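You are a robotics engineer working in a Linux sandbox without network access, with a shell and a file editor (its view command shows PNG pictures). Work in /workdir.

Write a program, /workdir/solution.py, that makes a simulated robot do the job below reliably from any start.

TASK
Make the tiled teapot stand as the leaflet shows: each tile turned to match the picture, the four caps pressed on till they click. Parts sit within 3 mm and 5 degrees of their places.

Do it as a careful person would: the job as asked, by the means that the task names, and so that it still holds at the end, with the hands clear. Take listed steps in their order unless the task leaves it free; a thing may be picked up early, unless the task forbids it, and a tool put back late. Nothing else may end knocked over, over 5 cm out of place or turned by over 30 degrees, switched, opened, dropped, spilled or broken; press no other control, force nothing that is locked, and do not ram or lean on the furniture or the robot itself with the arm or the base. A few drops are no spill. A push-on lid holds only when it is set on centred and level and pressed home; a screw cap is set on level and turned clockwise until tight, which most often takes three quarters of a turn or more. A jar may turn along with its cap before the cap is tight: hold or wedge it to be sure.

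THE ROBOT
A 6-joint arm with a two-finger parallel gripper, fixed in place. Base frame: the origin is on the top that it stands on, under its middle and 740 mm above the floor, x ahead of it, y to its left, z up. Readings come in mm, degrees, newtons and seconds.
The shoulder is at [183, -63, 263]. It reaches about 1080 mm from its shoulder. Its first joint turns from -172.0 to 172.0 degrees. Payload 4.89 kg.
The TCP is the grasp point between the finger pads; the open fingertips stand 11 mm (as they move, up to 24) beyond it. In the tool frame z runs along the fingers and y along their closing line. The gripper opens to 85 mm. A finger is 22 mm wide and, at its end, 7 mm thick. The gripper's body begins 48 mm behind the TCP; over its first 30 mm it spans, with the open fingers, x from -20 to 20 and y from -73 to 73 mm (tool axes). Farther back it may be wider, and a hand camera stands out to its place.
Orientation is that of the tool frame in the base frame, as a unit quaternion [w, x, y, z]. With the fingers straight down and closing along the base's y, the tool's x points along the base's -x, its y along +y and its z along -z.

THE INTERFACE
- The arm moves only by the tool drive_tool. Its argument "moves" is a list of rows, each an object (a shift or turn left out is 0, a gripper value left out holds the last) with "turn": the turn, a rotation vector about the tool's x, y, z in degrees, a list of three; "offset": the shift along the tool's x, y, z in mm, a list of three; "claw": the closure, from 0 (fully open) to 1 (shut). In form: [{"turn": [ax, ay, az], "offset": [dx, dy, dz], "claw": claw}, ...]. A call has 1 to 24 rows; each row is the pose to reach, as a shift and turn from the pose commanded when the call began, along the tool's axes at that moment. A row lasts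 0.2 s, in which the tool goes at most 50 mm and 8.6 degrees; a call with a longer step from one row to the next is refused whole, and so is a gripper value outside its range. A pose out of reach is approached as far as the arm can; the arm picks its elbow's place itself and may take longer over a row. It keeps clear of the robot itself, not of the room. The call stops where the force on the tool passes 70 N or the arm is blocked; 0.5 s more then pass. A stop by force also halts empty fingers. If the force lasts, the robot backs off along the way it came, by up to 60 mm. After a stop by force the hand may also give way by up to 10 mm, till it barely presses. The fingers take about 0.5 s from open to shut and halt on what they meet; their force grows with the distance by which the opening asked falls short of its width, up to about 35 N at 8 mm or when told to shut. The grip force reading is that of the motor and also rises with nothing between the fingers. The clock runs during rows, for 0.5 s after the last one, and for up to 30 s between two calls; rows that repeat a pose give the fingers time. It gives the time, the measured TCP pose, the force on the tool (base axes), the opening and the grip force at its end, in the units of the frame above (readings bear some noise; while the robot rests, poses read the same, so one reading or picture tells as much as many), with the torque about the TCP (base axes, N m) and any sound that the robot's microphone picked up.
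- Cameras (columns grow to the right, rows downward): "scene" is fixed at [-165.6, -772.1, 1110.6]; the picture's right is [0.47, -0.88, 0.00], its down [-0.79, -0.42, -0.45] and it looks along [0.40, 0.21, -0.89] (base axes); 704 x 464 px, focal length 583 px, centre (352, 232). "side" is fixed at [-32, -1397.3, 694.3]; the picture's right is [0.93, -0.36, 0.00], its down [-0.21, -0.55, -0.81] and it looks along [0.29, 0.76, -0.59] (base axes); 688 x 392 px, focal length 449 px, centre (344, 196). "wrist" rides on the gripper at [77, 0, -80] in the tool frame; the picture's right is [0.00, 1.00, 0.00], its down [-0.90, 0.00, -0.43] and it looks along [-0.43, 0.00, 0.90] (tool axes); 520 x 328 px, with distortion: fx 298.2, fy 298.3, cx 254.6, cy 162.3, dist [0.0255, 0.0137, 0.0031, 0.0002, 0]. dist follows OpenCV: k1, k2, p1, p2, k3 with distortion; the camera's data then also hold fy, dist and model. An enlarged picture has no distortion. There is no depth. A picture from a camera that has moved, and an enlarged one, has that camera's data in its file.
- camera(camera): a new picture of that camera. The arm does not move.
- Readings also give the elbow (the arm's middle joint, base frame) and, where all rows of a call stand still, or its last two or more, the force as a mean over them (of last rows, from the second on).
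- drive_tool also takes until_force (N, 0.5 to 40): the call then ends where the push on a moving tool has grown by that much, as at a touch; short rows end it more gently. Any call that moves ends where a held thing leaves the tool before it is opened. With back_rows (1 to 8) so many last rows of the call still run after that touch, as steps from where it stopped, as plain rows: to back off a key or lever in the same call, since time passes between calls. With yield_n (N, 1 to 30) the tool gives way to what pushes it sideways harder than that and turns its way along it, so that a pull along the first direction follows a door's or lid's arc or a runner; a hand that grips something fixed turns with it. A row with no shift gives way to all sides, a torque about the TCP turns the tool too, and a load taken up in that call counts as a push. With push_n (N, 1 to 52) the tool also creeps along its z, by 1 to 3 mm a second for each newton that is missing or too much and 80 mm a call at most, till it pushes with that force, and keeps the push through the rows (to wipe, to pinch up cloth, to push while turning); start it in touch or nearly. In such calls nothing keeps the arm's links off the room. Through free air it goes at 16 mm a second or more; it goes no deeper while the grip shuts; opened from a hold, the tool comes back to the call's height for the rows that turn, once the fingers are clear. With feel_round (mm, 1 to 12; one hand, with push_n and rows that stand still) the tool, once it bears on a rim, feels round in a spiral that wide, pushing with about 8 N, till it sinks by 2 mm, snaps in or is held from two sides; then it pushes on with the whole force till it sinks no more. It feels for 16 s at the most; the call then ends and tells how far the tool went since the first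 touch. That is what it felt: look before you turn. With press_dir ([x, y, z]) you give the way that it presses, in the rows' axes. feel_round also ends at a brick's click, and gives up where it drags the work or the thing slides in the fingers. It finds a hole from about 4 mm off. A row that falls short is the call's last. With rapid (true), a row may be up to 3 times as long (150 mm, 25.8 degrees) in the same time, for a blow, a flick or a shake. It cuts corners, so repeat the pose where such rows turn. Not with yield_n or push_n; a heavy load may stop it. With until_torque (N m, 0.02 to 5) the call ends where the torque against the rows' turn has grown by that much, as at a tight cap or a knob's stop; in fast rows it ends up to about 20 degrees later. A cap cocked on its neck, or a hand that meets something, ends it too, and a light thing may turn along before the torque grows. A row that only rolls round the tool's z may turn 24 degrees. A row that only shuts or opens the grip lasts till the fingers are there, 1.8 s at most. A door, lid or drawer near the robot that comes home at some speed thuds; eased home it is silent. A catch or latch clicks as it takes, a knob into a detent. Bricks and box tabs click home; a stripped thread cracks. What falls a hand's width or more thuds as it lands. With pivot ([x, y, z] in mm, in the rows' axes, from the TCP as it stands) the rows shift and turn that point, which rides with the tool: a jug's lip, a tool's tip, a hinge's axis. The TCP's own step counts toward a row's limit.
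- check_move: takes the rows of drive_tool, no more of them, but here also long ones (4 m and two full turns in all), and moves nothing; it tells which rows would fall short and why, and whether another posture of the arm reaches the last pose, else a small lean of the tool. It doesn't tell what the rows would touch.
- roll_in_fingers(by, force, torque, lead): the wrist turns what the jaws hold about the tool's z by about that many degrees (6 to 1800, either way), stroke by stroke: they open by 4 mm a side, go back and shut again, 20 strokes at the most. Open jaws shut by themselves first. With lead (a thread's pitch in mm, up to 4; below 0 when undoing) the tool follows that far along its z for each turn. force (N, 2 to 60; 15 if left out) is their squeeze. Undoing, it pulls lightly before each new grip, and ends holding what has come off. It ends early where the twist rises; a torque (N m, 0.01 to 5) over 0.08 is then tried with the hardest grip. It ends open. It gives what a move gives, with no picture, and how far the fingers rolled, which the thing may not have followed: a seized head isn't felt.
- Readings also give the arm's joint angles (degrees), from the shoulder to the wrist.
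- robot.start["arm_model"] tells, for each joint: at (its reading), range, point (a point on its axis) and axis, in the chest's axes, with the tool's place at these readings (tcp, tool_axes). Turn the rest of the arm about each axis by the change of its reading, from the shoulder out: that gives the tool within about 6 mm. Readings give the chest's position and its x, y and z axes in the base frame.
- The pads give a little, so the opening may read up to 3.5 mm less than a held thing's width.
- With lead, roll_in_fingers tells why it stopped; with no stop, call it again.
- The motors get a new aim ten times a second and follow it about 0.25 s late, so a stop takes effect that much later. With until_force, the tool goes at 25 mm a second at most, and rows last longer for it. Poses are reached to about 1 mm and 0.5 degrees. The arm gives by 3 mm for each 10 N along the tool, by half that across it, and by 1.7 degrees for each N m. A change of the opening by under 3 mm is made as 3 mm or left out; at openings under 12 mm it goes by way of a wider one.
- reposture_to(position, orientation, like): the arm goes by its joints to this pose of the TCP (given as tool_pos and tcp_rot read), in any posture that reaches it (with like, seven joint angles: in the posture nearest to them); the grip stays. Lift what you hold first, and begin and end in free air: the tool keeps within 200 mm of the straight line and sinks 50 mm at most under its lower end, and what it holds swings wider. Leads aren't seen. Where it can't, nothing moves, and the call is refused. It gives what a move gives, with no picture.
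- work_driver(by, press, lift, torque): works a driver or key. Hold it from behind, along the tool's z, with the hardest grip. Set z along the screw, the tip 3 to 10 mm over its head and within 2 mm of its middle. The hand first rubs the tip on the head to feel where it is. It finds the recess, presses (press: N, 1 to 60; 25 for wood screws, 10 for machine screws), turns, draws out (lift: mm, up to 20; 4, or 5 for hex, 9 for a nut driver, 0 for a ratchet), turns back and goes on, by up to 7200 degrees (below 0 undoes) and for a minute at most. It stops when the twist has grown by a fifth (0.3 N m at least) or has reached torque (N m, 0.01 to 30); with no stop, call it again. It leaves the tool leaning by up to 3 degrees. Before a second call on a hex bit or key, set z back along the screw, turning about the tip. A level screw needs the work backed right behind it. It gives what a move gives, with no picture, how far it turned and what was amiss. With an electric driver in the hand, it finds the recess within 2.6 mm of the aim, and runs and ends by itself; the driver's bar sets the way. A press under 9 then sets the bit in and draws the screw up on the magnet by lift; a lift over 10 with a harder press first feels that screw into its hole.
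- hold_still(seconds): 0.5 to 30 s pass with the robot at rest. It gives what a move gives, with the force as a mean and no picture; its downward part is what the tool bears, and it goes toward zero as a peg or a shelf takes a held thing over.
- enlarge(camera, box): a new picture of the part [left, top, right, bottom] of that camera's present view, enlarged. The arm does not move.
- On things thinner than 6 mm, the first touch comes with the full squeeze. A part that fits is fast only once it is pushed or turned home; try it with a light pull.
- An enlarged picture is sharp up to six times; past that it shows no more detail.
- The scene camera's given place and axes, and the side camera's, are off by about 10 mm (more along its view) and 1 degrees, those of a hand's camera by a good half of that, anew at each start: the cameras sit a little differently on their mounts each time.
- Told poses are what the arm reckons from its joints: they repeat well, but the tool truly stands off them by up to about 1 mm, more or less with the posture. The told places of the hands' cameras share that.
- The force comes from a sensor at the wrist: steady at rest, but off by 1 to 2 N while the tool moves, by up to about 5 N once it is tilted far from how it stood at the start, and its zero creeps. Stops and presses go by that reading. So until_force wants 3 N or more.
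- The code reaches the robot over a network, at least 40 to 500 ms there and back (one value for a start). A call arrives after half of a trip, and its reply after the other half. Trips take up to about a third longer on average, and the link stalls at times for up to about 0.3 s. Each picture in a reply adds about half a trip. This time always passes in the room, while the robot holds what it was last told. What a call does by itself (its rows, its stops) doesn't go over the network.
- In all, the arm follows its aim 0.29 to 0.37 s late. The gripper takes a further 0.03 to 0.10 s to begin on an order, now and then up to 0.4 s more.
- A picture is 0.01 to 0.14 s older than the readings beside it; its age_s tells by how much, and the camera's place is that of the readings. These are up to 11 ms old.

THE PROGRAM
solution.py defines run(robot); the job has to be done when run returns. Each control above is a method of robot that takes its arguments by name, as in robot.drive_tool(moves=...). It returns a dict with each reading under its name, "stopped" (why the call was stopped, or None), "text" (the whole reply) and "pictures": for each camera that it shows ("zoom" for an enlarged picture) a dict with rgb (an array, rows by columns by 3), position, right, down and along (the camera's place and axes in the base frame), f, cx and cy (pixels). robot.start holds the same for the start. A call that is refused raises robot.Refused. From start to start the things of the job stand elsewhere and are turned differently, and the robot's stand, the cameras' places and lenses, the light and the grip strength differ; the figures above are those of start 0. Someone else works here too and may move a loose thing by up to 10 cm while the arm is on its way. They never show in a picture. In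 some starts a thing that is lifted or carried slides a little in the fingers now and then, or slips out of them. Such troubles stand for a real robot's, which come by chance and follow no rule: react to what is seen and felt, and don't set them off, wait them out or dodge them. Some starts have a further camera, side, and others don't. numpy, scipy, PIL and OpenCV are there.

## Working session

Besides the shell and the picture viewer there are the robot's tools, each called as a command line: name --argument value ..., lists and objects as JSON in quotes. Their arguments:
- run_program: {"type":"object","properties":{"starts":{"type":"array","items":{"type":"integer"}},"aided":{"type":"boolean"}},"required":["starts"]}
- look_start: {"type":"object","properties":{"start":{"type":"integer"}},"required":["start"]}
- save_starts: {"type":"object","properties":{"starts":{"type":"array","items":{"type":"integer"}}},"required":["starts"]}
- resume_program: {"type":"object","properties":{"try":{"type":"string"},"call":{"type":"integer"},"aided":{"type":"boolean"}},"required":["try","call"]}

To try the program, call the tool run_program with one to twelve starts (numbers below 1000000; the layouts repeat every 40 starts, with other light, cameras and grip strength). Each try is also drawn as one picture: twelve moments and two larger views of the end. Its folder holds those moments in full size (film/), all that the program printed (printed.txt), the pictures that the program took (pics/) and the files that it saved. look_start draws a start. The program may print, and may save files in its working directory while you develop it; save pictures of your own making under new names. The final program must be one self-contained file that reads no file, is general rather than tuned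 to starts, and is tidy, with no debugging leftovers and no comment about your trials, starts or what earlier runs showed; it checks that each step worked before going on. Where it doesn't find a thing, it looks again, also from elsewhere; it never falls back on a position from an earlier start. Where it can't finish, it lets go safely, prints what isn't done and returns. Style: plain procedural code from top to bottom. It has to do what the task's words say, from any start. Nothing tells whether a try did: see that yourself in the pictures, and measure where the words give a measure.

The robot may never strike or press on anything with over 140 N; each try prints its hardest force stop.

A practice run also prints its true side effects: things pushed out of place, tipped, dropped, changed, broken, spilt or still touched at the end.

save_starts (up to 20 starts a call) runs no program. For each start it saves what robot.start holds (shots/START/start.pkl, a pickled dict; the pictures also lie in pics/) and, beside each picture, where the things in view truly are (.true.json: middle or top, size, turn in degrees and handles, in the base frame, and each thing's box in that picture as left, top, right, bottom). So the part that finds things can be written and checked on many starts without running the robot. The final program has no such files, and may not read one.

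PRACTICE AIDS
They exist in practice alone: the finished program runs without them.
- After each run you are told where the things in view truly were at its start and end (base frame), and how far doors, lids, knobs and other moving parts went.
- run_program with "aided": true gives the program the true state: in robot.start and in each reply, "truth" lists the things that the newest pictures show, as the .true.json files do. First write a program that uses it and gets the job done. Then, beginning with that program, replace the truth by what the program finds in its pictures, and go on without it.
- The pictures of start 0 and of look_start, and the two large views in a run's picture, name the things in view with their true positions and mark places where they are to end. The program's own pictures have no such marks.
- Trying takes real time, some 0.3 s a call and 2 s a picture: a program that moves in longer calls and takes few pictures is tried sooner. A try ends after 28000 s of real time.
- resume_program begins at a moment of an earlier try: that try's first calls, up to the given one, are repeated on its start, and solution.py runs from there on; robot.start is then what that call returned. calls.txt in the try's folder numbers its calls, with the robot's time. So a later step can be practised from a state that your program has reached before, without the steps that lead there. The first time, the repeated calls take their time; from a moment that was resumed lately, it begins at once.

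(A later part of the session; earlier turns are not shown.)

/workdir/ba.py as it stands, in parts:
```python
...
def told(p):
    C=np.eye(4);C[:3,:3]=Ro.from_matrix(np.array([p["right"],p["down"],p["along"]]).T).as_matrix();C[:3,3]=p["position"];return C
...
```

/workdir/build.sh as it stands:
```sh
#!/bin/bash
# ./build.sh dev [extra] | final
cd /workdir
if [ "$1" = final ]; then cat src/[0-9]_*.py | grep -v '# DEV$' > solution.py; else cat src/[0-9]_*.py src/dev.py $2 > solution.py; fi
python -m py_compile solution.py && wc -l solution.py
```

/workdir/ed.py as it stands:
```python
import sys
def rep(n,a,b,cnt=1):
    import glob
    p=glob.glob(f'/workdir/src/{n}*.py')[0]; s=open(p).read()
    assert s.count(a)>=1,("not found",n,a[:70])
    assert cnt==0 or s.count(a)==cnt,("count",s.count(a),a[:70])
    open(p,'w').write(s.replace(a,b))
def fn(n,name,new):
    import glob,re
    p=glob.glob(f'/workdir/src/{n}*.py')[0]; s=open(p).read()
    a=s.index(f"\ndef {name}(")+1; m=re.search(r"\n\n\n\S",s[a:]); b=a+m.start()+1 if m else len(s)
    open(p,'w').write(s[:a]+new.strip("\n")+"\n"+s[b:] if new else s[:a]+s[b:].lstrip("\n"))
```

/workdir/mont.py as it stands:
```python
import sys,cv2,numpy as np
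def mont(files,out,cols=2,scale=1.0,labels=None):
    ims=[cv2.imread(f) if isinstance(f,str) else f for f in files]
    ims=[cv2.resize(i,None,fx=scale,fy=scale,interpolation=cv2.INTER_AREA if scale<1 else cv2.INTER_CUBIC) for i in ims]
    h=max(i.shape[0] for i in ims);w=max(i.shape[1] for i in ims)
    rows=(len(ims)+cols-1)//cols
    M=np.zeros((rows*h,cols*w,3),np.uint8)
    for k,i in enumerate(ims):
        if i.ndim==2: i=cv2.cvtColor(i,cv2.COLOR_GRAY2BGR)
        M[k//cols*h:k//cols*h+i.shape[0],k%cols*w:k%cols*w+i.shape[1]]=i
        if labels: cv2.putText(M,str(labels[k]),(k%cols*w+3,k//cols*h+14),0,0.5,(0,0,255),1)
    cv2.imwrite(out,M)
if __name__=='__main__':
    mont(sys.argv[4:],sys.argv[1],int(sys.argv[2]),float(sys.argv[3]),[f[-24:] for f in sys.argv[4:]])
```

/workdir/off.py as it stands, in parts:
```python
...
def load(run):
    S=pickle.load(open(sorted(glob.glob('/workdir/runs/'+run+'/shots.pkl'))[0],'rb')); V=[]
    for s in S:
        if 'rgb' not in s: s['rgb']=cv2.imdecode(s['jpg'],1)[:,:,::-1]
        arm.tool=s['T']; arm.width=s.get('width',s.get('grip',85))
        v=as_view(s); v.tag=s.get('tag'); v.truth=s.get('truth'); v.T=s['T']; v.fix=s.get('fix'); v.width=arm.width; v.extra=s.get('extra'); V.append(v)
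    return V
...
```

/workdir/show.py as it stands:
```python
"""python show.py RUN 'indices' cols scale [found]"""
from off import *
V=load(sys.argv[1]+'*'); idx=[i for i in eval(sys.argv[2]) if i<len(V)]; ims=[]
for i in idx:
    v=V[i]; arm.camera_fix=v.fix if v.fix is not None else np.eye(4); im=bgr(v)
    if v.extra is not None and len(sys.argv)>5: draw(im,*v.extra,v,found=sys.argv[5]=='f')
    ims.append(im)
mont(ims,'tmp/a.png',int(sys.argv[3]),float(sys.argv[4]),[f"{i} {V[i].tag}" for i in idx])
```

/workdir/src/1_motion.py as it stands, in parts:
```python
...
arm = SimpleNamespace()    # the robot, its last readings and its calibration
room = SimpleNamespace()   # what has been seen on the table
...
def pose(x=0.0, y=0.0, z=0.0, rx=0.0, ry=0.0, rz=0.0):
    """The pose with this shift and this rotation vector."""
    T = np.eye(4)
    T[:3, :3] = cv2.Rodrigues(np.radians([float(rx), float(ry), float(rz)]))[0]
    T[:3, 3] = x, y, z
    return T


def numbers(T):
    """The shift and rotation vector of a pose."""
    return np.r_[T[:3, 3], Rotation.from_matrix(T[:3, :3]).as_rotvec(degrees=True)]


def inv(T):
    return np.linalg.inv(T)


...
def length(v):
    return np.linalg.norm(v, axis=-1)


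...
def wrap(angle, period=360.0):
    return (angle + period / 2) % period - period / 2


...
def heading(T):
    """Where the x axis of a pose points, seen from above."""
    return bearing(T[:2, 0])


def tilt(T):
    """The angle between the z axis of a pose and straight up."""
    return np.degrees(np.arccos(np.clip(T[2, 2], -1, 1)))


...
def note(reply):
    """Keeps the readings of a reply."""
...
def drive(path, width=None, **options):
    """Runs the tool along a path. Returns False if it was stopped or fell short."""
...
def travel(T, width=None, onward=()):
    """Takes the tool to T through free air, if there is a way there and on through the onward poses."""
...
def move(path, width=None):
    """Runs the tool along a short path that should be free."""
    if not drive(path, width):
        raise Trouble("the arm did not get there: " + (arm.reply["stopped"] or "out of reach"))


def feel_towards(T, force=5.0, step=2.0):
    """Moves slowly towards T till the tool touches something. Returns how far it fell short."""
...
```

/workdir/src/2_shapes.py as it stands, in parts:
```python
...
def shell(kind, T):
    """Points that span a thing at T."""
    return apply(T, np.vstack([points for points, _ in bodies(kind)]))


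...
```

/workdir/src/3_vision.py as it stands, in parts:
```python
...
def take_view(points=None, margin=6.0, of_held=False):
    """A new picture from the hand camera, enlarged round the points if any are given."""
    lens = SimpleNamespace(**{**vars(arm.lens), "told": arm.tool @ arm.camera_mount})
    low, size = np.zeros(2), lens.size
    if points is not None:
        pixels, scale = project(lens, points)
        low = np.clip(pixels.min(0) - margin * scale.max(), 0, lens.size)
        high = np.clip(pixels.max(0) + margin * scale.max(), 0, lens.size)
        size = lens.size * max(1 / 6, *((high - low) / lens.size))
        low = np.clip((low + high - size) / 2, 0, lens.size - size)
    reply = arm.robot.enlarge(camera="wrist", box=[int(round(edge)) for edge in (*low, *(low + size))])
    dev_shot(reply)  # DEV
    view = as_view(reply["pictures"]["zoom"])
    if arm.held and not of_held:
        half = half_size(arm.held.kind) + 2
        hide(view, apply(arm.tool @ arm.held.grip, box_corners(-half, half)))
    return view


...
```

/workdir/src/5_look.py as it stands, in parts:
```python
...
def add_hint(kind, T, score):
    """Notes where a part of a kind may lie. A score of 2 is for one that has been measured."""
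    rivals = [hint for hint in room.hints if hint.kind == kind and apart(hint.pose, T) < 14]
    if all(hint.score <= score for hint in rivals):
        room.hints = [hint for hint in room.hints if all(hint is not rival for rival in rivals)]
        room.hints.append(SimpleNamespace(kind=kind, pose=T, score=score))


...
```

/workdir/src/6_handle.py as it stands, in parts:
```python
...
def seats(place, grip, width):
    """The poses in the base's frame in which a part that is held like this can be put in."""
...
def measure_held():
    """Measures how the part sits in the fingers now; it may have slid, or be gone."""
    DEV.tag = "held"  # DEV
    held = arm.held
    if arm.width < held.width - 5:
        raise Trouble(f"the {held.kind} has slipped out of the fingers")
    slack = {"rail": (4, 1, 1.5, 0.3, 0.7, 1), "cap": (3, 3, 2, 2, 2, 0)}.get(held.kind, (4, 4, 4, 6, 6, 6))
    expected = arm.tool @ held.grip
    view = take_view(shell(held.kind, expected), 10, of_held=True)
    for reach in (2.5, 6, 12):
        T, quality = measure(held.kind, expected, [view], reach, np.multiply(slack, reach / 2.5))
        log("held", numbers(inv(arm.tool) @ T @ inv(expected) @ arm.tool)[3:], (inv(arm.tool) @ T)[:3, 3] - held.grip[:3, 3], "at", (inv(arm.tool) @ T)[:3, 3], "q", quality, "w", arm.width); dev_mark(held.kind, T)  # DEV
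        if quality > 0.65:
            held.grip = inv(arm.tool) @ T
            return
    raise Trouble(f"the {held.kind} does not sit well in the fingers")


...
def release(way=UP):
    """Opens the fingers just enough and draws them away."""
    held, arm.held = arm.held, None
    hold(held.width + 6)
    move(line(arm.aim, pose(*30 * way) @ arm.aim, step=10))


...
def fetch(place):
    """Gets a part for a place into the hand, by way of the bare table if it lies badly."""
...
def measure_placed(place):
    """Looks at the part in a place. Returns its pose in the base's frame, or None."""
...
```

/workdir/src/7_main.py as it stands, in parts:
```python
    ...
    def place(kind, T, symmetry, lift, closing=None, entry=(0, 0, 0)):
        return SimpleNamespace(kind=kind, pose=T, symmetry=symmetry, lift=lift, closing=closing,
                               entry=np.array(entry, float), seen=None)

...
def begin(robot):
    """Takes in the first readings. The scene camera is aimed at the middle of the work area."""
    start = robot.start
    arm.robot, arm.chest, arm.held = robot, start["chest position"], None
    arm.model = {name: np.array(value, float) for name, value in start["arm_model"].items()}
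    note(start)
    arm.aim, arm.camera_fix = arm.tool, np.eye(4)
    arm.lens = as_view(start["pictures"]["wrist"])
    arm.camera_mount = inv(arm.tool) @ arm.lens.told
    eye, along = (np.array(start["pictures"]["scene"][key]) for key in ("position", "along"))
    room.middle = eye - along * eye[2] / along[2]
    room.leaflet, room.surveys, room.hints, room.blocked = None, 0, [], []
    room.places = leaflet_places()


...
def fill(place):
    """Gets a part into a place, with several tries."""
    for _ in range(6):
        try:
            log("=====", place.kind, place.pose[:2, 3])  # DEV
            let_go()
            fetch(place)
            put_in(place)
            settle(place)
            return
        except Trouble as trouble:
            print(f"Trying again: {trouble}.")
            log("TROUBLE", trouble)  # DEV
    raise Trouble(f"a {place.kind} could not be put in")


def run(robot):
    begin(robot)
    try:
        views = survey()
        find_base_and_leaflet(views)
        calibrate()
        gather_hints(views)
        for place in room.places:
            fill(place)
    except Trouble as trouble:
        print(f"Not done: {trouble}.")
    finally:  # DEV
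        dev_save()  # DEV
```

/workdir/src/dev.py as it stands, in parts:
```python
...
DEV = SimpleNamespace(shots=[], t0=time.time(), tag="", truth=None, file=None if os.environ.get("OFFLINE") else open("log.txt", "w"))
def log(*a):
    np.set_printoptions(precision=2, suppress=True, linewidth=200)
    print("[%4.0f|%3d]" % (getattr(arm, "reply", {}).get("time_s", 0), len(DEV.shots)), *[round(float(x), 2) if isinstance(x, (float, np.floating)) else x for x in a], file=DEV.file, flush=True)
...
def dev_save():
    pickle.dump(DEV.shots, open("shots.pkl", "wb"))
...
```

View /workdir/runs/012_start2/film.png

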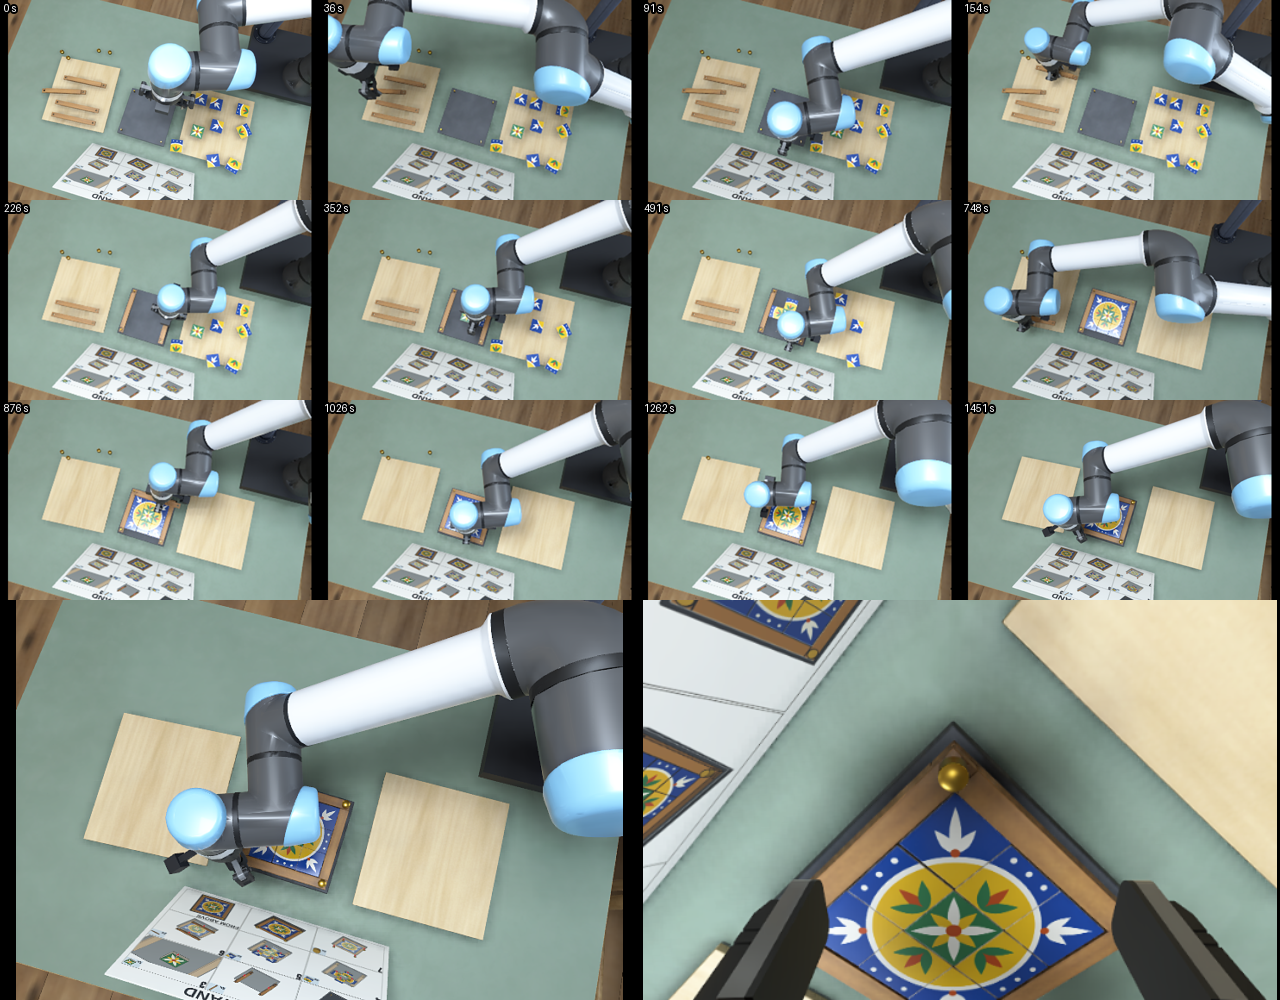

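```bash
cd /workdir && grep -A4 "TROUBLE the rail is no\|TROUBLE the fingers missed" runs/012*/log.txt | grep -e '->' | cut -c1-170;  sed -n '/739|145. ===/,/ 970|178/p' runs/012_start2/log.txt | grep -v "lined\|lies\|check:" | cut -c1-170; python show.py 012_start2 '[142,143,151,152,153,158,159,160,177]' 3 1 m
```

```text
runs/012_start16/log.txt-[ 217| 39]    -> [ 316.49 -874.25   15.99] yaw 85.89 tilt 0.07 q 0.92 | truth off [ 0.5  0.7 -0. ] yaw -94.0 tilt 0
runs/012_start2/log.txt-[ 149| 32]    -> [ 220.27 -794.91   16.39] yaw 89.54 tilt 0.1 q 0.96 | truth off [0.3 0.1 0.4] yaw -90.0 tilt 0
[ 739|145] ===== rail [82.  0.]
[ 742|146] examine rail [ 430.52 -822.22   17.16] 2.0 [(0.98, 3)]
[ 745|148]    -> [ 430.69 -822.17   17.03] yaw 93.2 tilt 179.0 q 0.97 | truth off [-0.3 -0.2  1. ] yaw -87.0 tilt 180
[ 745|148] plan cost 1.92 yaw 93.2 lean 0.0 stance [0. 0. 0.] True room 89.78
[ 748|149] pregrasp [ 0.76  0.3  -0.13 -0.02 -0.36  0.44] 0.83
[ 752|149] gripped 18.1 of 18.0 force [-0.3  0.  -0.1] [ 0.32 -0.13 -0.46  0.   -0.   -0.04]
[ 754|150] held [ 0.01 -0.54 -0.32] [ 0.29 -0.1   2.34] at [-18.05  -0.1   27.77] q 0.79 w 18.1
[ 757|151] base check [ 0.06  0.59 -0.  ] 0.93
[ 759|152] held [ 0.01  0.2  -0.11] [ 0.25 -0.14 -2.43] at [-17.8   -0.24  25.34] q 0.77 w 18.1
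[ 764|152] lowered: high 8.99 off [ 0.39 -0.1  -8.99 -0.25  0.01 -0.03] F [-1.   0.9 -0.4] [0.01, -0.08, 0.04]
[ 767|153] held [ 0.02 -0.07 -0.13] [ 0.51 -0.03  0.37] at [-17.3   -0.26  25.72] q 0.82 w 18.1
[ 771|153] lowered: high 8.89 off [ 0.64  0.05 -8.89 -0.14  0.02 -0.16] F [0.  0.8 0.2] [0.04, 0.11, 0.03]
[ 796|158] held [ 0.03 -0.02  0.04] [-0.22  0.08 -0.24] at [-17.51  -0.18  25.48] q 0.81 w 18.1
[ 806|158] lowered: high 8.7 off [ 0.13  0.09 -8.7  -0.03  0.07  0.08] F [-0.4  0.7  0.4] [0.01, -0.01, 0.03]
[ 808|159] held [ 0.02 -0.13 -0.07] [-0.15 -0.   -0.58] at [-17.66  -0.18  24.9 ] q 0.79 w 18.1
[ 818|159] lowered: high 10.57 off [ -0.22  -0.06 -10.57  -0.01  -0.06   0.01] F [ 0.2 -0.3  0.5] [0.0, 0.03, 0.01]
[ 821|160] held [ 0.03 -0.64  0.09] [-0.35  0.11  0.98] at [-18.01  -0.08  25.88] q 0.76 w 18.1
[ 832|160] lowered: high 9.05 off [-0.14 -0.31 -9.05  0.19 -0.21  0.26] F [-0.9  0.9  1.5] [-0.01, -0.06, -0.03]
[ 834|161] held [ 0.03 -0.01  0.12] [0.29 0.16 0.22] at [-17.72   0.08  26.1 ] q 0.85 w 18.1
[ 842|161] lowered: high 8.63 off [-0.28  0.37 -8.63  0.22 -0.22  0.06] F [0.6 0.6 0.2] [0.05, 0.05, -0.01]
[ 844|161] TROUBLE the rail does not go into its place
[ 844|161] ===== rail [82.  0.]
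[ 850|163] free spot [  71.47 -549.7     0.  ] 0.16 0.14 0.16
[ 854|163] set down -0.38 [  72.07 -549.68    7.37] 179.46
[ 861|164] examine rail [  72.07 -549.68    8.  ] 1.5 [(1.0, 3)]
[ 863|166]    -> [  71.82 -550.57    7.28] yaw 88.16 tilt 179.79 q 0.97 | truth off [-0.2  0.4  0.3] yaw -92.0 tilt 180
[ 863|166] plan cost 26.39 yaw 88.16 lean 0.0 stance [0. 0. 0.] True room 231.65
[ 868|167] pregrasp [ 0.44  0.19  0.44  0.03 -0.29  0.03] 0.99
[ 872|167] gripped 18.1 of 18.0 force [-0.3  0.4  1. ] [ 0.44  0.48  0.28 -0.08 -0.08 -0.06]
[ 873|168] held [0.02 0.07 0.2 ] [-0.08  0.17  0.26] at [-18.5    0.17  25.55] q 0.9 w 18.1
[ 876|169] base check [-0.34  0.6  -0.02] 0.92
[ 878|170] held [ 0.02  0.13 -0.16] [ 0.47 -0.39 -1.62] at [-18.03  -0.22  23.93] q 0.81 w 18.1
[ 886|170] lowered: high 9.07 off [ 0.18 -0.07 -9.07  0.05 -0.11  0.06] F [ 0.  -0.4 -0.5] [0.15, 0.04, 0.02]
[ 889|171] held [ 0.02 -0.37 -0.06] [ 0.1  -0.08 -0.23] at [-17.93  -0.31  23.7 ] q 0.83 w 18.1
[ 894|171] lowered: high 9.75 off [ 0.06  0.19 -9.75  0.24 -0.32  0.  ] F [0.  0.4 1. ] [0.04, 0.09, 0.02]
[ 926|176] held [-0.   -0.67  0.08] [-0.61 -0.04  0.44] at [-18.54  -0.35  24.14] q 0.87 w 18.1
[ 940|176] lowered: high 1.78 off [ 0.42  0.02 -1.78  0.26 -0.03 -0.08] F [ 0.4 -2.4  4. ] [0.18, -0.02, -0.02]
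[ 953|177] placed rail [-2.18 -0.31  1.82] [-0.03  1.05 -1.68] q 0.61
[ 960|177] rail top 30.98
[ 965|177] rail top 27.68
[ 970|178] placed rail [0.28 0.59 0.09] [-0.33 -0.36  0.08] q 0.8
```

View /workdir/tmp/a.png

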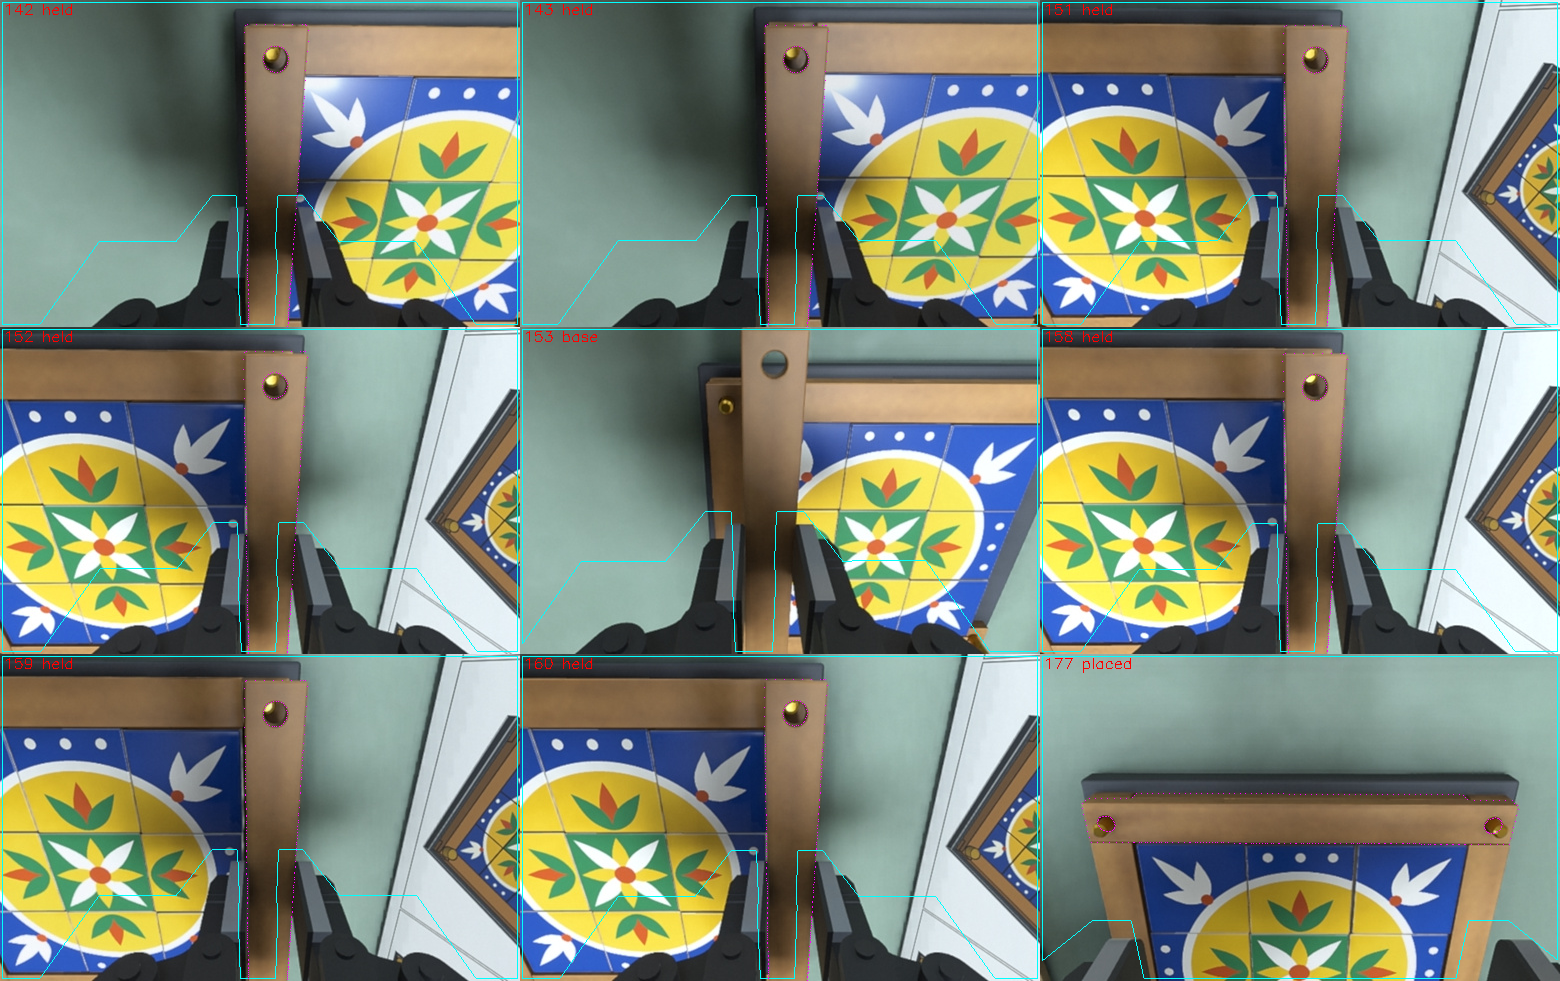

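```bash
cd /workdir && cat >> src/dev.py <<'E'
class DevRobot:
    def __init__(self, robot): self.robot, self.calls = robot, 0
    def __getattr__(self, name):
        thing = getattr(self.robot, name)
        if name in ("start", "Refused"): return thing
        def call(**kw):
            self.calls += 1
            return thing(**kw)
        return call
def dev_state():
    a = {k: v for k, v in vars(arm).items() if k not in ("robot", "reply", "lens")}
    a["lens"] = SimpleNamespace(**{k: v for k, v in vars(arm.lens).items() if k not in ("rgb", "light", "clear")})
    r = {k: v for k, v in vars(room).items() if k != "plan"}
    if not os.path.exists("plan.pkl"): pickle.dump(room.plan, open("plan.pkl", "wb"))
    DEV.states[arm.robot.calls] = pickle.dumps((a, r)); pickle.dump(DEV.states, open("states.pkl", "wb"))
    return "call %d" % arm.robot.calls
DEV.states = {}
def dev_resume(robot, run, call):
    a, r = pickle.loads(pickle.load(open(f"/workdir/runs/{run}/states.pkl", "rb"))[call])
    vars(arm).update(a); vars(room).update(r); room.plan = pickle.load(open(f"/workdir/runs/{run}/plan.pkl", "rb"))
    arm.robot = DevRobot(robot); arm.robot.calls = call; note(arm.robot.hold_still(seconds=0.5))
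E
python - <<'E'
from ed import *
rep(7,"def run(robot):\n","def run(robot):\n    robot = DevRobot(robot)  # DEV\n")
rep(7,'log("=====", place.kind, place.pose[:2, 3])','log("=====", place.kind, place.pose[:2, 3], dev_state())')
E
awk '$2>735 && $2<742' runs/012_start2/calls.txt; grep "leaflet" runs/012_start2/log.txt | cut -c1-200;  grep -A3 "===== cap" runs/012_start2/log.txt | grep -e '->' | cut -c1-100
cat > tmp/t15.py <<'E'
from off import *
for run in ('012_start16','012_start2'):
  print(run)
  for i,v in enumerate(load(run)):
    if v.tag=='held' and v.extra[0]!='cap':
        g=inv(v.T)@v.extra[1]; print("%s %.2f/%.2f"%(v.extra[0][0]+('U' if g[2,2]>0 else ''),g[1,3],wrap(heading(g),90)),end=' | ')
  print()
E
python tmp/t15.py
```

```text
599 738.7 s drive_tool
600 738.8 s enlarge
601 739.0 s check_move
602 741.7 s drive_tool
603 741.8 s enlarge
[  62| 13] leaflet [(0.88, 0.59), (0.61, 0.11)] [ 506.37 -509.44    6.      0.      0.     -0.17]
[ 976|181]    -> [ 120.54 -819.56    5.82] yaw 0.0 tilt 1.24 q 0.86 
[1077|197]    -> [ 116.26 -770.61    6.06] yaw -179.83 tilt 0.63 q 0.82 | truth off [0.3 0.4 0.1] ya
[1372|245]    -> [ 187.82 -933.17   15.47] yaw -0.0 tilt 0.07 q 0.86 | truth off [ -76.2 -481.2  -19
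012_start16
r 0.47/-0.15 | r 0.19/-0.01 | r 0.03/0.06 | r -0.03/0.03 | f 0.37/-0.09 | f 0.07/-0.07 | b 0.17/0.07 | b 0.15/0.07 | b 0.14/0.03 | b -0.08/0.06 | b -0.11/0.04 | b 0.08/0.06 | b -0.12/0.12 | b 0.23/0.03 | b -0.22/0.08 | c 0.38/-0.09 | c 0.20/0.02 | c 0.27/-0.03 | c 0.40/-0.08 | c 0.28/-0.06 | c 0.05/-0.04 | c 0.39/-0.01 | c 0.32/-0.01 | c -0.06/0.09 | c 0.29/0.02 | rU 0.32/-0.10 | rU -0.12/0.05 | rU 0.10/0.07 | rU 0.36/0.03 | rU -0.10/-0.09 | rU 0.27/-0.16 | rU -0.08/-0.15 | 
012_start2
r 0.17/0.01 | r -0.03/-0.10 | r 0.41/-0.00 | r -0.21/0.06 | f 0.11/-0.01 | f 0.02/0.14 | b -0.04/0.18 | b -0.23/0.12 | b 0.04/0.12 | b 0.01/-0.21 | b -0.20/-0.08 | b -0.09/0.10 | b -0.11/-0.02 | b -0.21/-0.04 | b 0.21/-0.06 | c -0.10/-0.35 | c -0.14/-0.31 | c -0.00/-0.08 | c -0.42/-0.13 | c -0.09/0.09 | c -0.21/0.10 | c -0.18/-0.02 | c 0.13/-0.12 | rU -0.07/-0.01 | rU 0.22/0.03 | rU 0.30/0.00 | rU -0.10/0.16 | rU -0.24/0.05 | rU -0.26/-0.07 | rU -0.18/-0.03 | rU -0.18/-0.10 | rU -0.08/-0.01 | rU 0.08/0.11 | rU 0.17/0.28 | rU -0.22/0.12 | rU -0.31/0.06 | rU -0.35/0.13 | 
```

```bash
cd /workdir && cat > tmp/t16.py <<'E'
from off import *
for run in ('012_start16','012_start2'):
  st=pickle.load(open(f'shots/{run.split("start")[1]}/start.pkl','rb')); begin(SimpleNamespace(start=st))
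  V=load(run)
  D=np.array([numbers(inv(v.T)@v.told@inv(arm.camera_mount)) for v in V])
  print(run,D.mean(0),D.std(0),np.abs(D).max(0))
  for i,v in enumerate(V):
    if v.tag=='held' and v.extra[0]!='cap':
        g=arm.camera_mount@inv(v.told)@v.extra[1]; print("%s %.2f/%.2f"%(v.extra[0][0]+('U' if g[2,2]>0 else ''),g[1,3],wrap(heading(g),90)),end=' | ')
  print()
print({k:v for k,v in st['pictures']['wrist'].items() if k!='rgb'}, st['tcp_rot'])
S=pickle.load(open('runs/012_start2/shots.pkl','rb'))
for i in (25,26): print({k:v for k,v in S[i].items() if k in('position','right','down','along','age_s')},numbers(S[i]['T']))
E
python tmp/t16.py
```

```text
012_start16 [-0.12 -0.    0.06  0.03  0.05 -0.01] [0.16 0.17 0.18 0.05 0.05 0.07] [0.58 0.61 0.83 0.13 0.15 0.5 ]
r 0.34/-0.09 | r 0.27/-0.03 | r 0.23/0.10 | r -0.04/0.08 | f 0.13/-0.07 | f 0.13/-0.07 | b 0.13/0.05 | b 0.12/0.04 | b 0.13/0.03 | b 0.13/0.07 | b 0.12/0.07 | b 0.13/-0.00 | b 0.13/0.00 | b 0.12/0.06 | b 0.13/0.03 | c 0.18/-0.02 | c 0.17/-0.01 | c 0.17/-0.06 | c 0.17/-0.08 | c 0.17/-0.04 | c 0.17/-0.06 | c 0.18/-0.06 | c 0.17/-0.05 | c 0.15/0.05 | c 0.17/0.04 | rU 0.18/-0.01 | rU 0.08/0.05 | rU 0.11/-0.01 | rU 0.16/0.08 | rU 0.28/-0.16 | rU 0.20/-0.17 | rU 0.19/-0.18 | 
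012_start2 [ 0.22 -0.05 -0.1  -0.01  0.04 -0.01] [0.17 0.17 0.17 0.06 0.06 0.05] [0.61 0.48 0.52 0.17 0.19 0.13]
r 0.18/-0.05 | r 0.01/-0.05 | r 0.18/0.05 | r -0.01/0.08 | f -0.02/0.12 | f -0.02/0.12 | b 0.02/0.15 | b -0.01/0.08 | b -0.01/0.07 | b -0.03/-0.12 | b -0.01/-0.10 | b -0.00/0.05 | b 0.00/0.05 | b -0.01/-0.01 | b -0.02/-0.00 | c -0.06/-0.38 | c -0.06/-0.33 | c -0.06/-0.12 | c -0.04/-0.10 | c -0.07/0.10 | c -0.05/0.09 | c -0.05/-0.05 | c -0.07/-0.06 | rU -0.02/-0.00 | rU -0.03/0.04 | rU -0.05/0.08 | rU 0.13/0.26 | rU -0.23/-0.03 | rU -0.15/-0.07 | rU -0.20/-0.08 | rU -0.31/-0.06 | rU -0.14/0.05 | rU -0.15/0.03 | rU 0.02/0.26 | rU -0.24/0.10 | rU -0.24/0.06 | rU -0.09/0.15 | 
{'position': array([ 262.6, -463.7,  434.3]), 'right': array([ 0.,  1., -0.]), 'down': array([ 0.9 , -0.  ,  0.43]), 'along': array([ 0.43, -0.  , -0.9 ]), 'f': 298.2, 'cx': 254.6, 'cy': 162.3, 'fy': 298.3, 'dist': array([0.03, 0.01, 0.  , 0.  , 0.  ]), 'model': 'radial', 'age_s': 0.024} [0.0, 0.0, 1.0, 0.0]
{'position': array([ 187.6, -789.6,  213.2]), 'right': array([-0.05,  1.  , -0.  ]), 'down': array([0.9 , 0.05, 0.43]), 'along': array([ 0.43,  0.02, -0.9 ]), 'age_s': 0.046} [ 263.6  -785.5   135.1     4.5  -179.94   -0.  ]
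{'position': array([ 187.5, -789.6,  213.3]), 'right': array([-0.05,  1.  , -0.  ]), 'down': array([0.9 , 0.05, 0.43]), 'along': array([ 0.43,  0.02, -0.9 ]), 'age_s': 0.018} [ 263.6  -785.5   135.1     4.5  -179.94   -0.  ]
```

```bash
cd /workdir && python - <<'E'
from ed import *
rep(3,'''    if arm.held and not of_held:''','''    arm.pictures += 1       # the camera's told place on the hand is averaged over all pictures
    arm.camera_mount = arm.camera_mount @ pose(*numbers(inv(lens.told) @ view.told) / arm.pictures)
    arm.tool = view.told @ inv(arm.camera_mount)
    if arm.held and not of_held:''')
rep(7,"    arm.camera_mount = inv(arm.tool) @ arm.lens.told","    arm.camera_mount, arm.pictures = inv(arm.tool) @ arm.lens.told, 1")
rep(6,'''    expected = arm.tool @ held.grip
    view = take_view(shell(held.kind, expected), 10, of_held=True)
''','''    view = take_view(shell(held.kind, arm.tool @ held.grip), 10, of_held=True)
    expected = arm.tool @ held.grip
''')
E
cat > src/x_exp.py <<'E'
def manual(robot):
    real=robot.start
    begin(SimpleNamespace(start=pickle.load(open('/workdir/shots/2/start.pkl','rb'))))
    arm.robot=DevRobot(robot); note(robot.hold_still(seconds=0.5)); arm.aim=arm.tool
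    S=pickle.load(open('/workdir/runs/012_start2/shots.pkl','rb')); arm.aim=S[144]['aim']; arm.camera_fix=S[144]['fix']
    arm.camera_mount=pose(0.22,-0.05,-0.1,-0.01,0.04,-0.01)@arm.camera_mount; arm.pictures=100
    room.base=pose(343.63,-536.78,0,-0.05,-0.12,-1.87); room.leaflet=pose(506.4,-509.4,6,rz=-.17); room.middle=room.base[:3,3]
    for p in room.places[:12]: p.seen=p.pose
    add_hint('rail',pose(430.5,-822.2,16,rz=93)@pose(rx=180),2)
    for x,y in ((120.5,-819.5),(116,-770.6),(188,-933)): add_hint('cap',pose(x,y,8),1)
def put_in(place):
    for seat in seats(place, arm.held.grip, arm.held.width):
        home = room.base @ seat
        goal = pose(*room.base[:3, :3] @ place.entry) @ home
        T = goal @ inv(arm.held.grip)
        if travel(pose(z=place.lift + 12) @ T, None, [T]): break
    def st(n): log(n, numbers(inv(goal) @ arm.tool @ arm.held.grip), "F", arm.force, arm.reply["wrist_torque"])
    tests=[(0,0,0),(1,0,0),(0,1,0),(0,0,.5),(-.7,0,-.5),(0,0,0)] if place.kind=='rail' else [(0,0,0),(1,0,0),(0,-1.5,0),(0,0,0)]
    for k,(dx,dy,rz) in enumerate(tests):
        log('--- test',dx,dy,rz)
        measure_held()
        T=pose(dx,dy)@goal@pose(rz=rz)@inv(arm.held.grip); H=pose(z=place.lift)@T
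        move([pose(2,2,3)@H@pose(rz=1.2),H,H])
        feel_towards(pose(z=0 if place.entry[2] else -2.5)@T,5); st('lowered')
        for j in range(2):
            high = (arm.tool @ arm.held.grip - goal)[2, 3]
            if place.kind=='rail' and high<6:
                try: measure_held()
                except Trouble as t: log(t)
                st('seen')
            if high>6 or (place.kind=='rail' and 180-tilt(arm.tool@arm.held.grip)>2):
                a=arm.aim; drive([arm.aim]*2,push_n=8,feel_round=2.5); st('felt'); log(arm.reply['text'].split('time_s')[0][:400])
                arm.aim=pose(*(arm.tool-a)[:3,3])@a
            else: break
        if k<len(tests)-1:
            move([pose(z=z)@arm.aim for z in (5,12,20,28,28)]); log('after',(arm.tool-arm.aim)[:3,3],numbers(inv(arm.aim)@arm.tool)[3:])
            if length((arm.tool-arm.aim)[:3,3])>0.9: arm.aim=pose(*(arm.tool-arm.aim)[:3,3])@arm.aim
    release()
def run(robot):
    manual(robot)
    try:
        for place in room.places[12:15]:
            log('=====',place.kind); fetch(place); put_in(place); measure_placed(place); place.seen=place.pose
    finally: dev_save()
E
./build.sh dev src/x_exp.py
```

```text
1479 solution.py
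```

resume_program --try "012_start2" --call 600 --aided true

```text
start 2: the program ran to its end; ended at 926 s after 139 calls; force stops 0; side effects: none; picture: runs/013_start2/film.png
truly, at the start (base frame, mm): slate base middle [344.0, -537.0, 18.0], turned -92.0 degrees; flower tile middle [351.0, -330.0, 16.0], turned 88.0 degrees; border tile middle [220.0, -174.0, 16.0], turned -2.0 degrees; corner tile middle [444.0, -245.0, 16.0], turned -69.0 degrees; border tile middle [301.0, -153.0, 16.0], turned -142.0 degrees; corner tile middle [223.0, -282.0, 16.0], turned -179.0 degrees; border tile middle [426.0, -393.0, 15.0], turned -82.0 degrees; corner tile middle [310.0, -260.0, 16.0], turned 88.0 degrees; border tile middle [443.0, -167.0, 16.0], turned 74.0 degrees; corner tile middle [220.0, -346.0, 16.0], turned -178.0 degrees; frame rail middle [270.0, -830.0, 16.0], turned -87.0 degrees; frame rail middle [333.0, -900.0, 16.0], turned 103.0 degrees; frame rail middle [379.0, -824.0, 16.0], turned -87.0 degrees; frame rail middle [431.0, -822.0, 16.0], turned -87.0 degrees; corner cap middle [116.0, -771.0, 6.0], turned 168.0 degrees; corner cap middle [120.0, -820.0, 6.0], turned 111.0 degrees
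truly, at the end (base frame, mm): slate base middle [344.0, -537.0, 18.0], turned -92.0 degrees; flower tile middle [343.0, -537.0, 21.0], turned 88.0 degrees; border tile middle [345.0, -488.0, 21.0], turned 178.0 degrees; corner tile middle [390.0, -587.0, 21.0], turned 88.0 degrees; border tile middle [342.0, -585.0, 21.0], turned -2.0 degrees; corner tile middle [393.0, -490.0, 21.0], turned 178.0 degrees; border tile middle [295.0, -535.0, 21.0], turned -92.0 degrees; corner tile middle [297.0, -486.0, 21.0], turned -92.0 degrees; border tile middle [391.0, -538.0, 21.0], turned 88.0 degrees; corner tile middle [294.0, -583.0, 21.0], turned -2.0 degrees; frame rail middle [341.0, -619.0, 21.0], turned 178.0 degrees; frame rail middle [346.0, -455.0, 21.0], turned 178.0 degrees; frame rail middle [262.0, -534.0, 21.0], turned 88.0 degrees; frame rail middle [426.0, -540.0, 21.0], turned -92.0 degrees; corner cap middle [264.0, -452.0, 36.0], turned 166.0 degrees; corner cap middle [428.0, -457.0, 36.0], turned 106.0 degrees
```

```bash
cd /workdir; grep -v "check:\|lies\|!!\|examine\|plan" runs/013*/log.txt | cut -c1-330 | sed 's/  */ /g' | head -120
```

```text
[ 740| 0] ===== rail
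[ 746| 3] -> [ 430.57 -822.07 16.92] yaw 93.15 tilt 179.08 q 0.97 | truth off [-0.4 -0.1 0.9] yaw -87.0 tilt 180
[ 749| 4] pregrasp [ 1.02 0.58 -0.04 -0.01 -0.4 0.4 ] 0.85
[ 753| 4] gripped 18.1 of 18.0 force [-0.3 0.3 1.6] [ 0.59 0.23 -0.47 0.16 0. 0.15]
[ 755| 5] held [ 0.01 -0.31 -0.13] [-0.21 0.17 2.21] at [-18.65 0.17 27.74] q 0.79 w 18.1
[ 758| 5] --- test 0 0 0
[ 758| 6] held [ 0.02 0.08 -0.18] [ 0.5 -0.13 -0.78] at [-18.15 0.04 26.95] q 0.83 w 18.1
[ 761| 6] lowered [ 0.67 -0. -7.35 -0.21 0.09 0.01] F [ 0.1 -0.6 0.7] [0.15, -0.03, 0.04]
[ 765| 6] felt [ 0.87 -0.29 3.17 0.7 1.13 -0.15] F [-0.6 0.3 1.1] [-0.01, -0.07, 0.0]
[ 765| 6] 
[ 765| 7] held [0.01 0.44 0.17] [-0.12 -0.41 -2.41] at [-18.27 -0.38 24.54] q 0.86 w 18.1
[ 765| 7] seen [ 0.69 -0.64 0.86 0.65 1.63 0.03] F [-0.6 0.3 1.1] [-0.01, -0.07, 0.0]
[ 766| 7] after [ 0.1 -0.7 -0.2] [ 0.62 1.21 -0.16]
[ 766| 7] --- test 1 0 0
[ 766| 8] held [ 0.04 -0.34 0.02] [-0.12 0.19 1.21] at [-18.39 -0.19 25.75] q 0.91 w 18.1
[ 770| 8] lowered [ 0.04 0.74 -8.32 0.75 1.24 0.04] F [0. 0.3 1.2] [-0.03, 0.09, -0.04]
[ 773| 8] felt [ 0.98 -0.58 2.81 1.4 1.39 -0.04] F [-0.2 -0.4 0.8] [0.1, 0.01, 0.0]
[ 773| 8] 
[ 773| 9] held [ 0.01 -0.73 -0.45] [ 0.16 0.13 -1.05] at [-18.23 -0.06 24.7 ] q 0.8 w 18.1
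[ 773| 9] seen [ 0.81 -0.15 1.92 1.34 0.64 -0.55] F [-0.2 -0.4 0.8] [0.1, 0.01, 0.0]
[ 775| 9] after [ 0.1 -0.7 -0.6] [ 1.32 1.31 -0.13]
[ 775| 9] --- test 0 1 0
[ 775| 10] held [ 0.02 -0.97 0.13] [0.16 0.22 1.6 ] at [-18.07 0.16 26.3 ] q 0.84 w 18.1
[ 779| 10] lowered [ 1.54 -0.05 -0.07 1.22 1.24 0.03] F [ 0.5 -1.6 0.7] [0.11, -0.02, 0.06]
[ 779| 11] held [ 0.01 -0.26 -0.1 ] [-0.48 -0.2 -1.75] at [-18.56 -0.04 24.55] q 0.88 w 18.1
[ 779| 11] seen [ 1.34 -0.15 -1.57 1.21 1.01 -0.11] F [ 0.5 -1.6 0.7] [0.11, -0.02, 0.06]
[ 781| 11] after [ 0.76 -0.26 0.24] [1.3 1.31 0.14]
[ 781| 11] --- test 0 0 0.5
[ 781| 12] held [ 0.02 -0.88 0.1 ] [0.02 0.12 0.98] at [-18.54 0.08 25.53] q 0.9 w 18.1
[ 785| 12] lowered [ 1. -0.25 -0.06 1.2 1.31 0.26] F [ 0.4 -0.9 0.8] [0.13, 0.02, 0.08]
[ 785| 13] held [ 0.01 0.14 -0.21] [ 0.05 -0.21 -2.17] at [-18.49 -0.13 23.36] q 0.8 w 18.1
[ 785| 13] seen [ 1.14 -0.34 -2.24 1.14 1.45 0.06] F [ 0.4 -0.9 0.8] [0.13, 0.02, 0.08]
[ 787| 13] after [ 0.64 -0.21 -0.06] [ 1.21 1.3 -0.02]
[ 787| 13] --- test -0.7 0 -0.5
[ 787| 14] held [ 0.02 -0.92 0.13] [-0.07 0.22 1.69] at [-18.55 0.08 25.05] q 0.91 w 18.1
[ 790| 14] lowered [ 0.49 -0.91 -4.9 1.38 1.34 -0.72] F [-0.2 -0.9 1.6] [0.08, -0.07, 0.01]
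[ 790| 15] held [-0.01 0.06 0.32] [-0.08 -0.2 -1.18] at [-18.64 -0.12 23.87] q 0.88 w 18.1
[ 790| 15] seen [ 0.27 -1.17 -6.03 1.39 1.49 -0.4 ] F [-0.2 -0.9 1.6] [0.08, -0.07, 0.01]
[ 792| 15] after [ 1.64 -0.8 0.1 ] [ 1.39 1.34 -0.14]
[ 792| 15] --- test 0 0 0
[ 792| 16] held [ 0.02 -0.14 0.06] [-0.02 -0.06 0.1 ] at [-18.66 -0.18 23.96] q 0.94 w 18.1
[ 795| 16] lowered [ 0.87 -0.82 -7.67 1.26 0.93 0.07] F [ 1.2 -1.9 -0.4] [0.12, -0.09, 0.0]
[ 798| 16] felt [ 1.01 -0.47 1.5 1.66 0.52 -0.11] F [ 0.3 -1.8 1.6] [0.15, 0.01, 0.0]
[ 798| 16] 
[ 798| 17] held [ 0. 0.21 -0.01] [-0.04 -0.11 -1.65] at [-18.7 -0.3 22.31] q 0.94 w 18.1
[ 798| 17] seen [ 1.09 -0.15 -0.19 1.69 0.77 -0.04] F [ 0.3 -1.8 1.6] [0.15, 0.01, 0.0]
[ 805| 17] resync [ 2.23 0.74 0.28 0.55 -1.61 0.09]
[ 806| 18] placed rail [0.3 1.15 3.39] [-0.05 1.32 -0.61] q 0.86
[ 806| 18] ===== cap
[ 812| 21] -> [ 120.29 -819.54 5.46] yaw 90.71 tilt 1.96 q 0.86 
[ 817| 22] pregrasp [ 0.38 -0.16 0.5 0.2 -0.18 -0.02] 0.93
[ 821| 22] gripped 15.5 of 15.84 force [-0.4 -0.7 1.3] [-0.28 0.59 -0.84 0.06 -0.1 0.02]
[ 822| 23] held [ 0.34 -1.26 0.03] [ 1.07 -0.18 -1.25] at [ 1.39 -0.18 19.29] q 1.0 w 15.5
[ 826| 23] --- test 0 0 0
[ 826| 24] held [ 0.81 -1.21 0.03] [ 0.12 0.06 -0.12] at [ 1.51 -0.11 19.17] q 0.8 w 15.5
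[ 829| 24] lowered [-0.03 0.58 9.56 0.04 0.06 0.02] F [ 0.1 -0.2 0.6] [0.01, 0.03, 0.01]
[ 834| 24] felt [ 1.66 -0.47 3.15 0.59 0.25 0.03] F [0.2 0.1 1.3] [-0.01, 0.05, 0.0]
[ 834| 24] 
[ 836| 24] after [ 0.1 -0.3 -0.1] [ 0.38 -0.52 -0.01]
[ 836| 24] --- test 1 0 0
[ 836| 25] held [-0.14 -0.29 -0. ] [-0.1 -0.03 -0.05] at [ 1.41 -0.14 19.12] q 0.93 w 15.5
[ 839| 25] lowered [-0.79 -1.28 9.5 0.62 0.57 0.03] F [ 0.1 -1.1 0.5] [0.16, 0.02, 0.0]
[ 844| 25] felt [ 1.6 -0.99 2.8 0.62 0.57 0.03] F [ 0.9 -0.1 1.3] [0.03, 0.15, 0.01]
[ 844| 25] 
[ 845| 25] after [ 0.2 -0.1 -0.6] [ 0.24 -0.81 -0.01]
[ 845| 25] --- test 0 -1.5 0
[ 845| 26] held [-0.22 -0.42 -0. ] [ 0.02 -0.04 -0.09] at [ 1.43 -0.19 19.03] q 0.9 w 15.5
[ 848| 26] lowered [-1.43 0.02 9.61 0.93 0.56 0.04] F [ 0.1 -0.1 0.5] [-0.02, 0.0, 0.0]
[ 854| 26] felt [ 1.26 -0.59 2.81 0.62 0.64 -0.13] F [-0.5 -0.6 2.1] [0.12, -0.06, 0.0]
[ 854| 26] 
[ 855| 26] after [0. 0.3 0.1] [ 0.11 -0.92 0.09]
[ 855| 26] --- test 0 0 0
[ 855| 27] held [ 0.54 -0.8 0.03] [-0.06 0.05 -0.12] at [ 1.37 -0.14 18.91] q 0.9 w 15.5
[ 858| 27] lowered [ 0.06 -0.08 9.45 0.49 0.72 0.01] F [0.3 0.5 1.4] [-0.07, 0.03, -0.01]
[ 863| 27] felt [ 1.93 -0.85 2.92 0.95 1.52 0.01] F [-0.7 -0.2 2.1] [0.06, -0.02, 0.01]
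[ 863| 27] 
[ 868| 27] resync [ 2.01 -0.22 -0.3 -0.52 -1.81 0.09]
[ 869| 28] placed cap [0.39 0.79 1.42] [ 0.95 -0.16 0. ] q 0.67
[ 869| 28] ===== cap
[ 875| 31] -> [ 116.2 -770.6 5.44] yaw 135.43 tilt 1.19 q 0.84 | truth off [ 0.2 0.4 -0.6] yaw 168.0 tilt 0
[ 878| 32] pregrasp [ 0.02 0.04 0.37 -0. 0.13 0.08] 0.87
[ 882| 32] gripped 16.0 of 15.84 force [ 0.6 -0.3 0.6] [ 0.74 0.15 0.86 -0.11 -0.02 -0. ]
[ 884| 33] held [-0.15 -1.3 -0. ] [ 1.24 -0.13 -1.06] at [ 0.5 -0.13 17.93] q 1.0 w 16.0
[ 887| 33] --- test 0 0 0
[ 887| 34] held [-0.4 -1.2 -0. ] [ 0.15 -0. -0.18] at [ 0.65 -0.13 17.75] q 0.84 w 16.0
[ 890| 34] lowered [-0.48 -0.58 9.41 -0.19 0.01 -0.05] F [ 0.4 -0.4 0.3] [0.13, 0.01, 0.01]
[ 893| 34] felt [-0.15 -1.1 3.21 -0.1 -0.06 -0.05] F [-0.3 -0.7 2.2] [0.13, -0.04, 0.0]
[ 893| 34] 
[ 895| 34] after [ 0.3 -0.5 0.1] [-0.02 0.04 0.05]
[ 895| 34] --- test 1 0 0
[ 895| 35] held [-0.53 -0.33 -0.01] [-0.06 -0.03 0.07] at [ 0.59 -0.16 17.82] q 1.0 w 16.0
[ 898| 35] lowered [-1.02 -0.79 9.24 0.08 -0.04 -0.16] F [ 0.8 -0.3 0.8] [0.09, 0.14, 0.02]
[ 901| 35] felt [-0.8 -1.08 3.44 0.24 -0.01 -0.16] F [ 0.3 -0.1 2.2] [0.06, 0.02, 0.0]
[ 901| 35] 
[ 903| 35] after [-0.3 0.4 -0.8] [ 0.01 -0.2 0.17]
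[ 903| 35] --- test 0 -1.5 0
[ 903| 36] held [-0.35 -0.24 -0.01] [-0.01 -0.02 0. ] at [ 0.59 -0.18 17.82] q 1.0 w 16.0
[ 906| 36] lowered [-1.29 0.91 9.84 0.48 0.02 -0.27] F [ 1. -0.1 1.5] [-0.01, 0.13, 0.0]
[ 911| 36] felt [-0.63 -1.14 3.23 0.86 -0.24 -0.27] F [ 0.5 -0.8 1. ] [0.16, 0.1, 0.01]
[ 911| 36] 
[ 912| 36] after [ 0. 0.5 -0.7] [-0.16 -0.87 0.28]
[ 912| 36] --- test 0 0 0
[ 912| 37] held [-0.18 0.01 -0.01] [-0.02 -0. -0.03] at [ 0.57 -0.18 17.8 ] q 1.0 w 16.0
[ 915| 37] lowered [-0.05 -0.37 9.16 0.84 -0.01 -0.38] F [ 1. -1. 0.4] [0.14, 0.05, 0.02]
[ 918| 37] felt [-0.49 -1.22 3.26 1.09 -0.04 -0.38] F [-0.6 -0.7 1.8] [0.15, -0.1, 0.01]
[ 918| 37] 
[ 926| 38] placed cap [ 0.02 -0.47 1.11] [ 0.73 -0.44 -0. ] q 0.73
```

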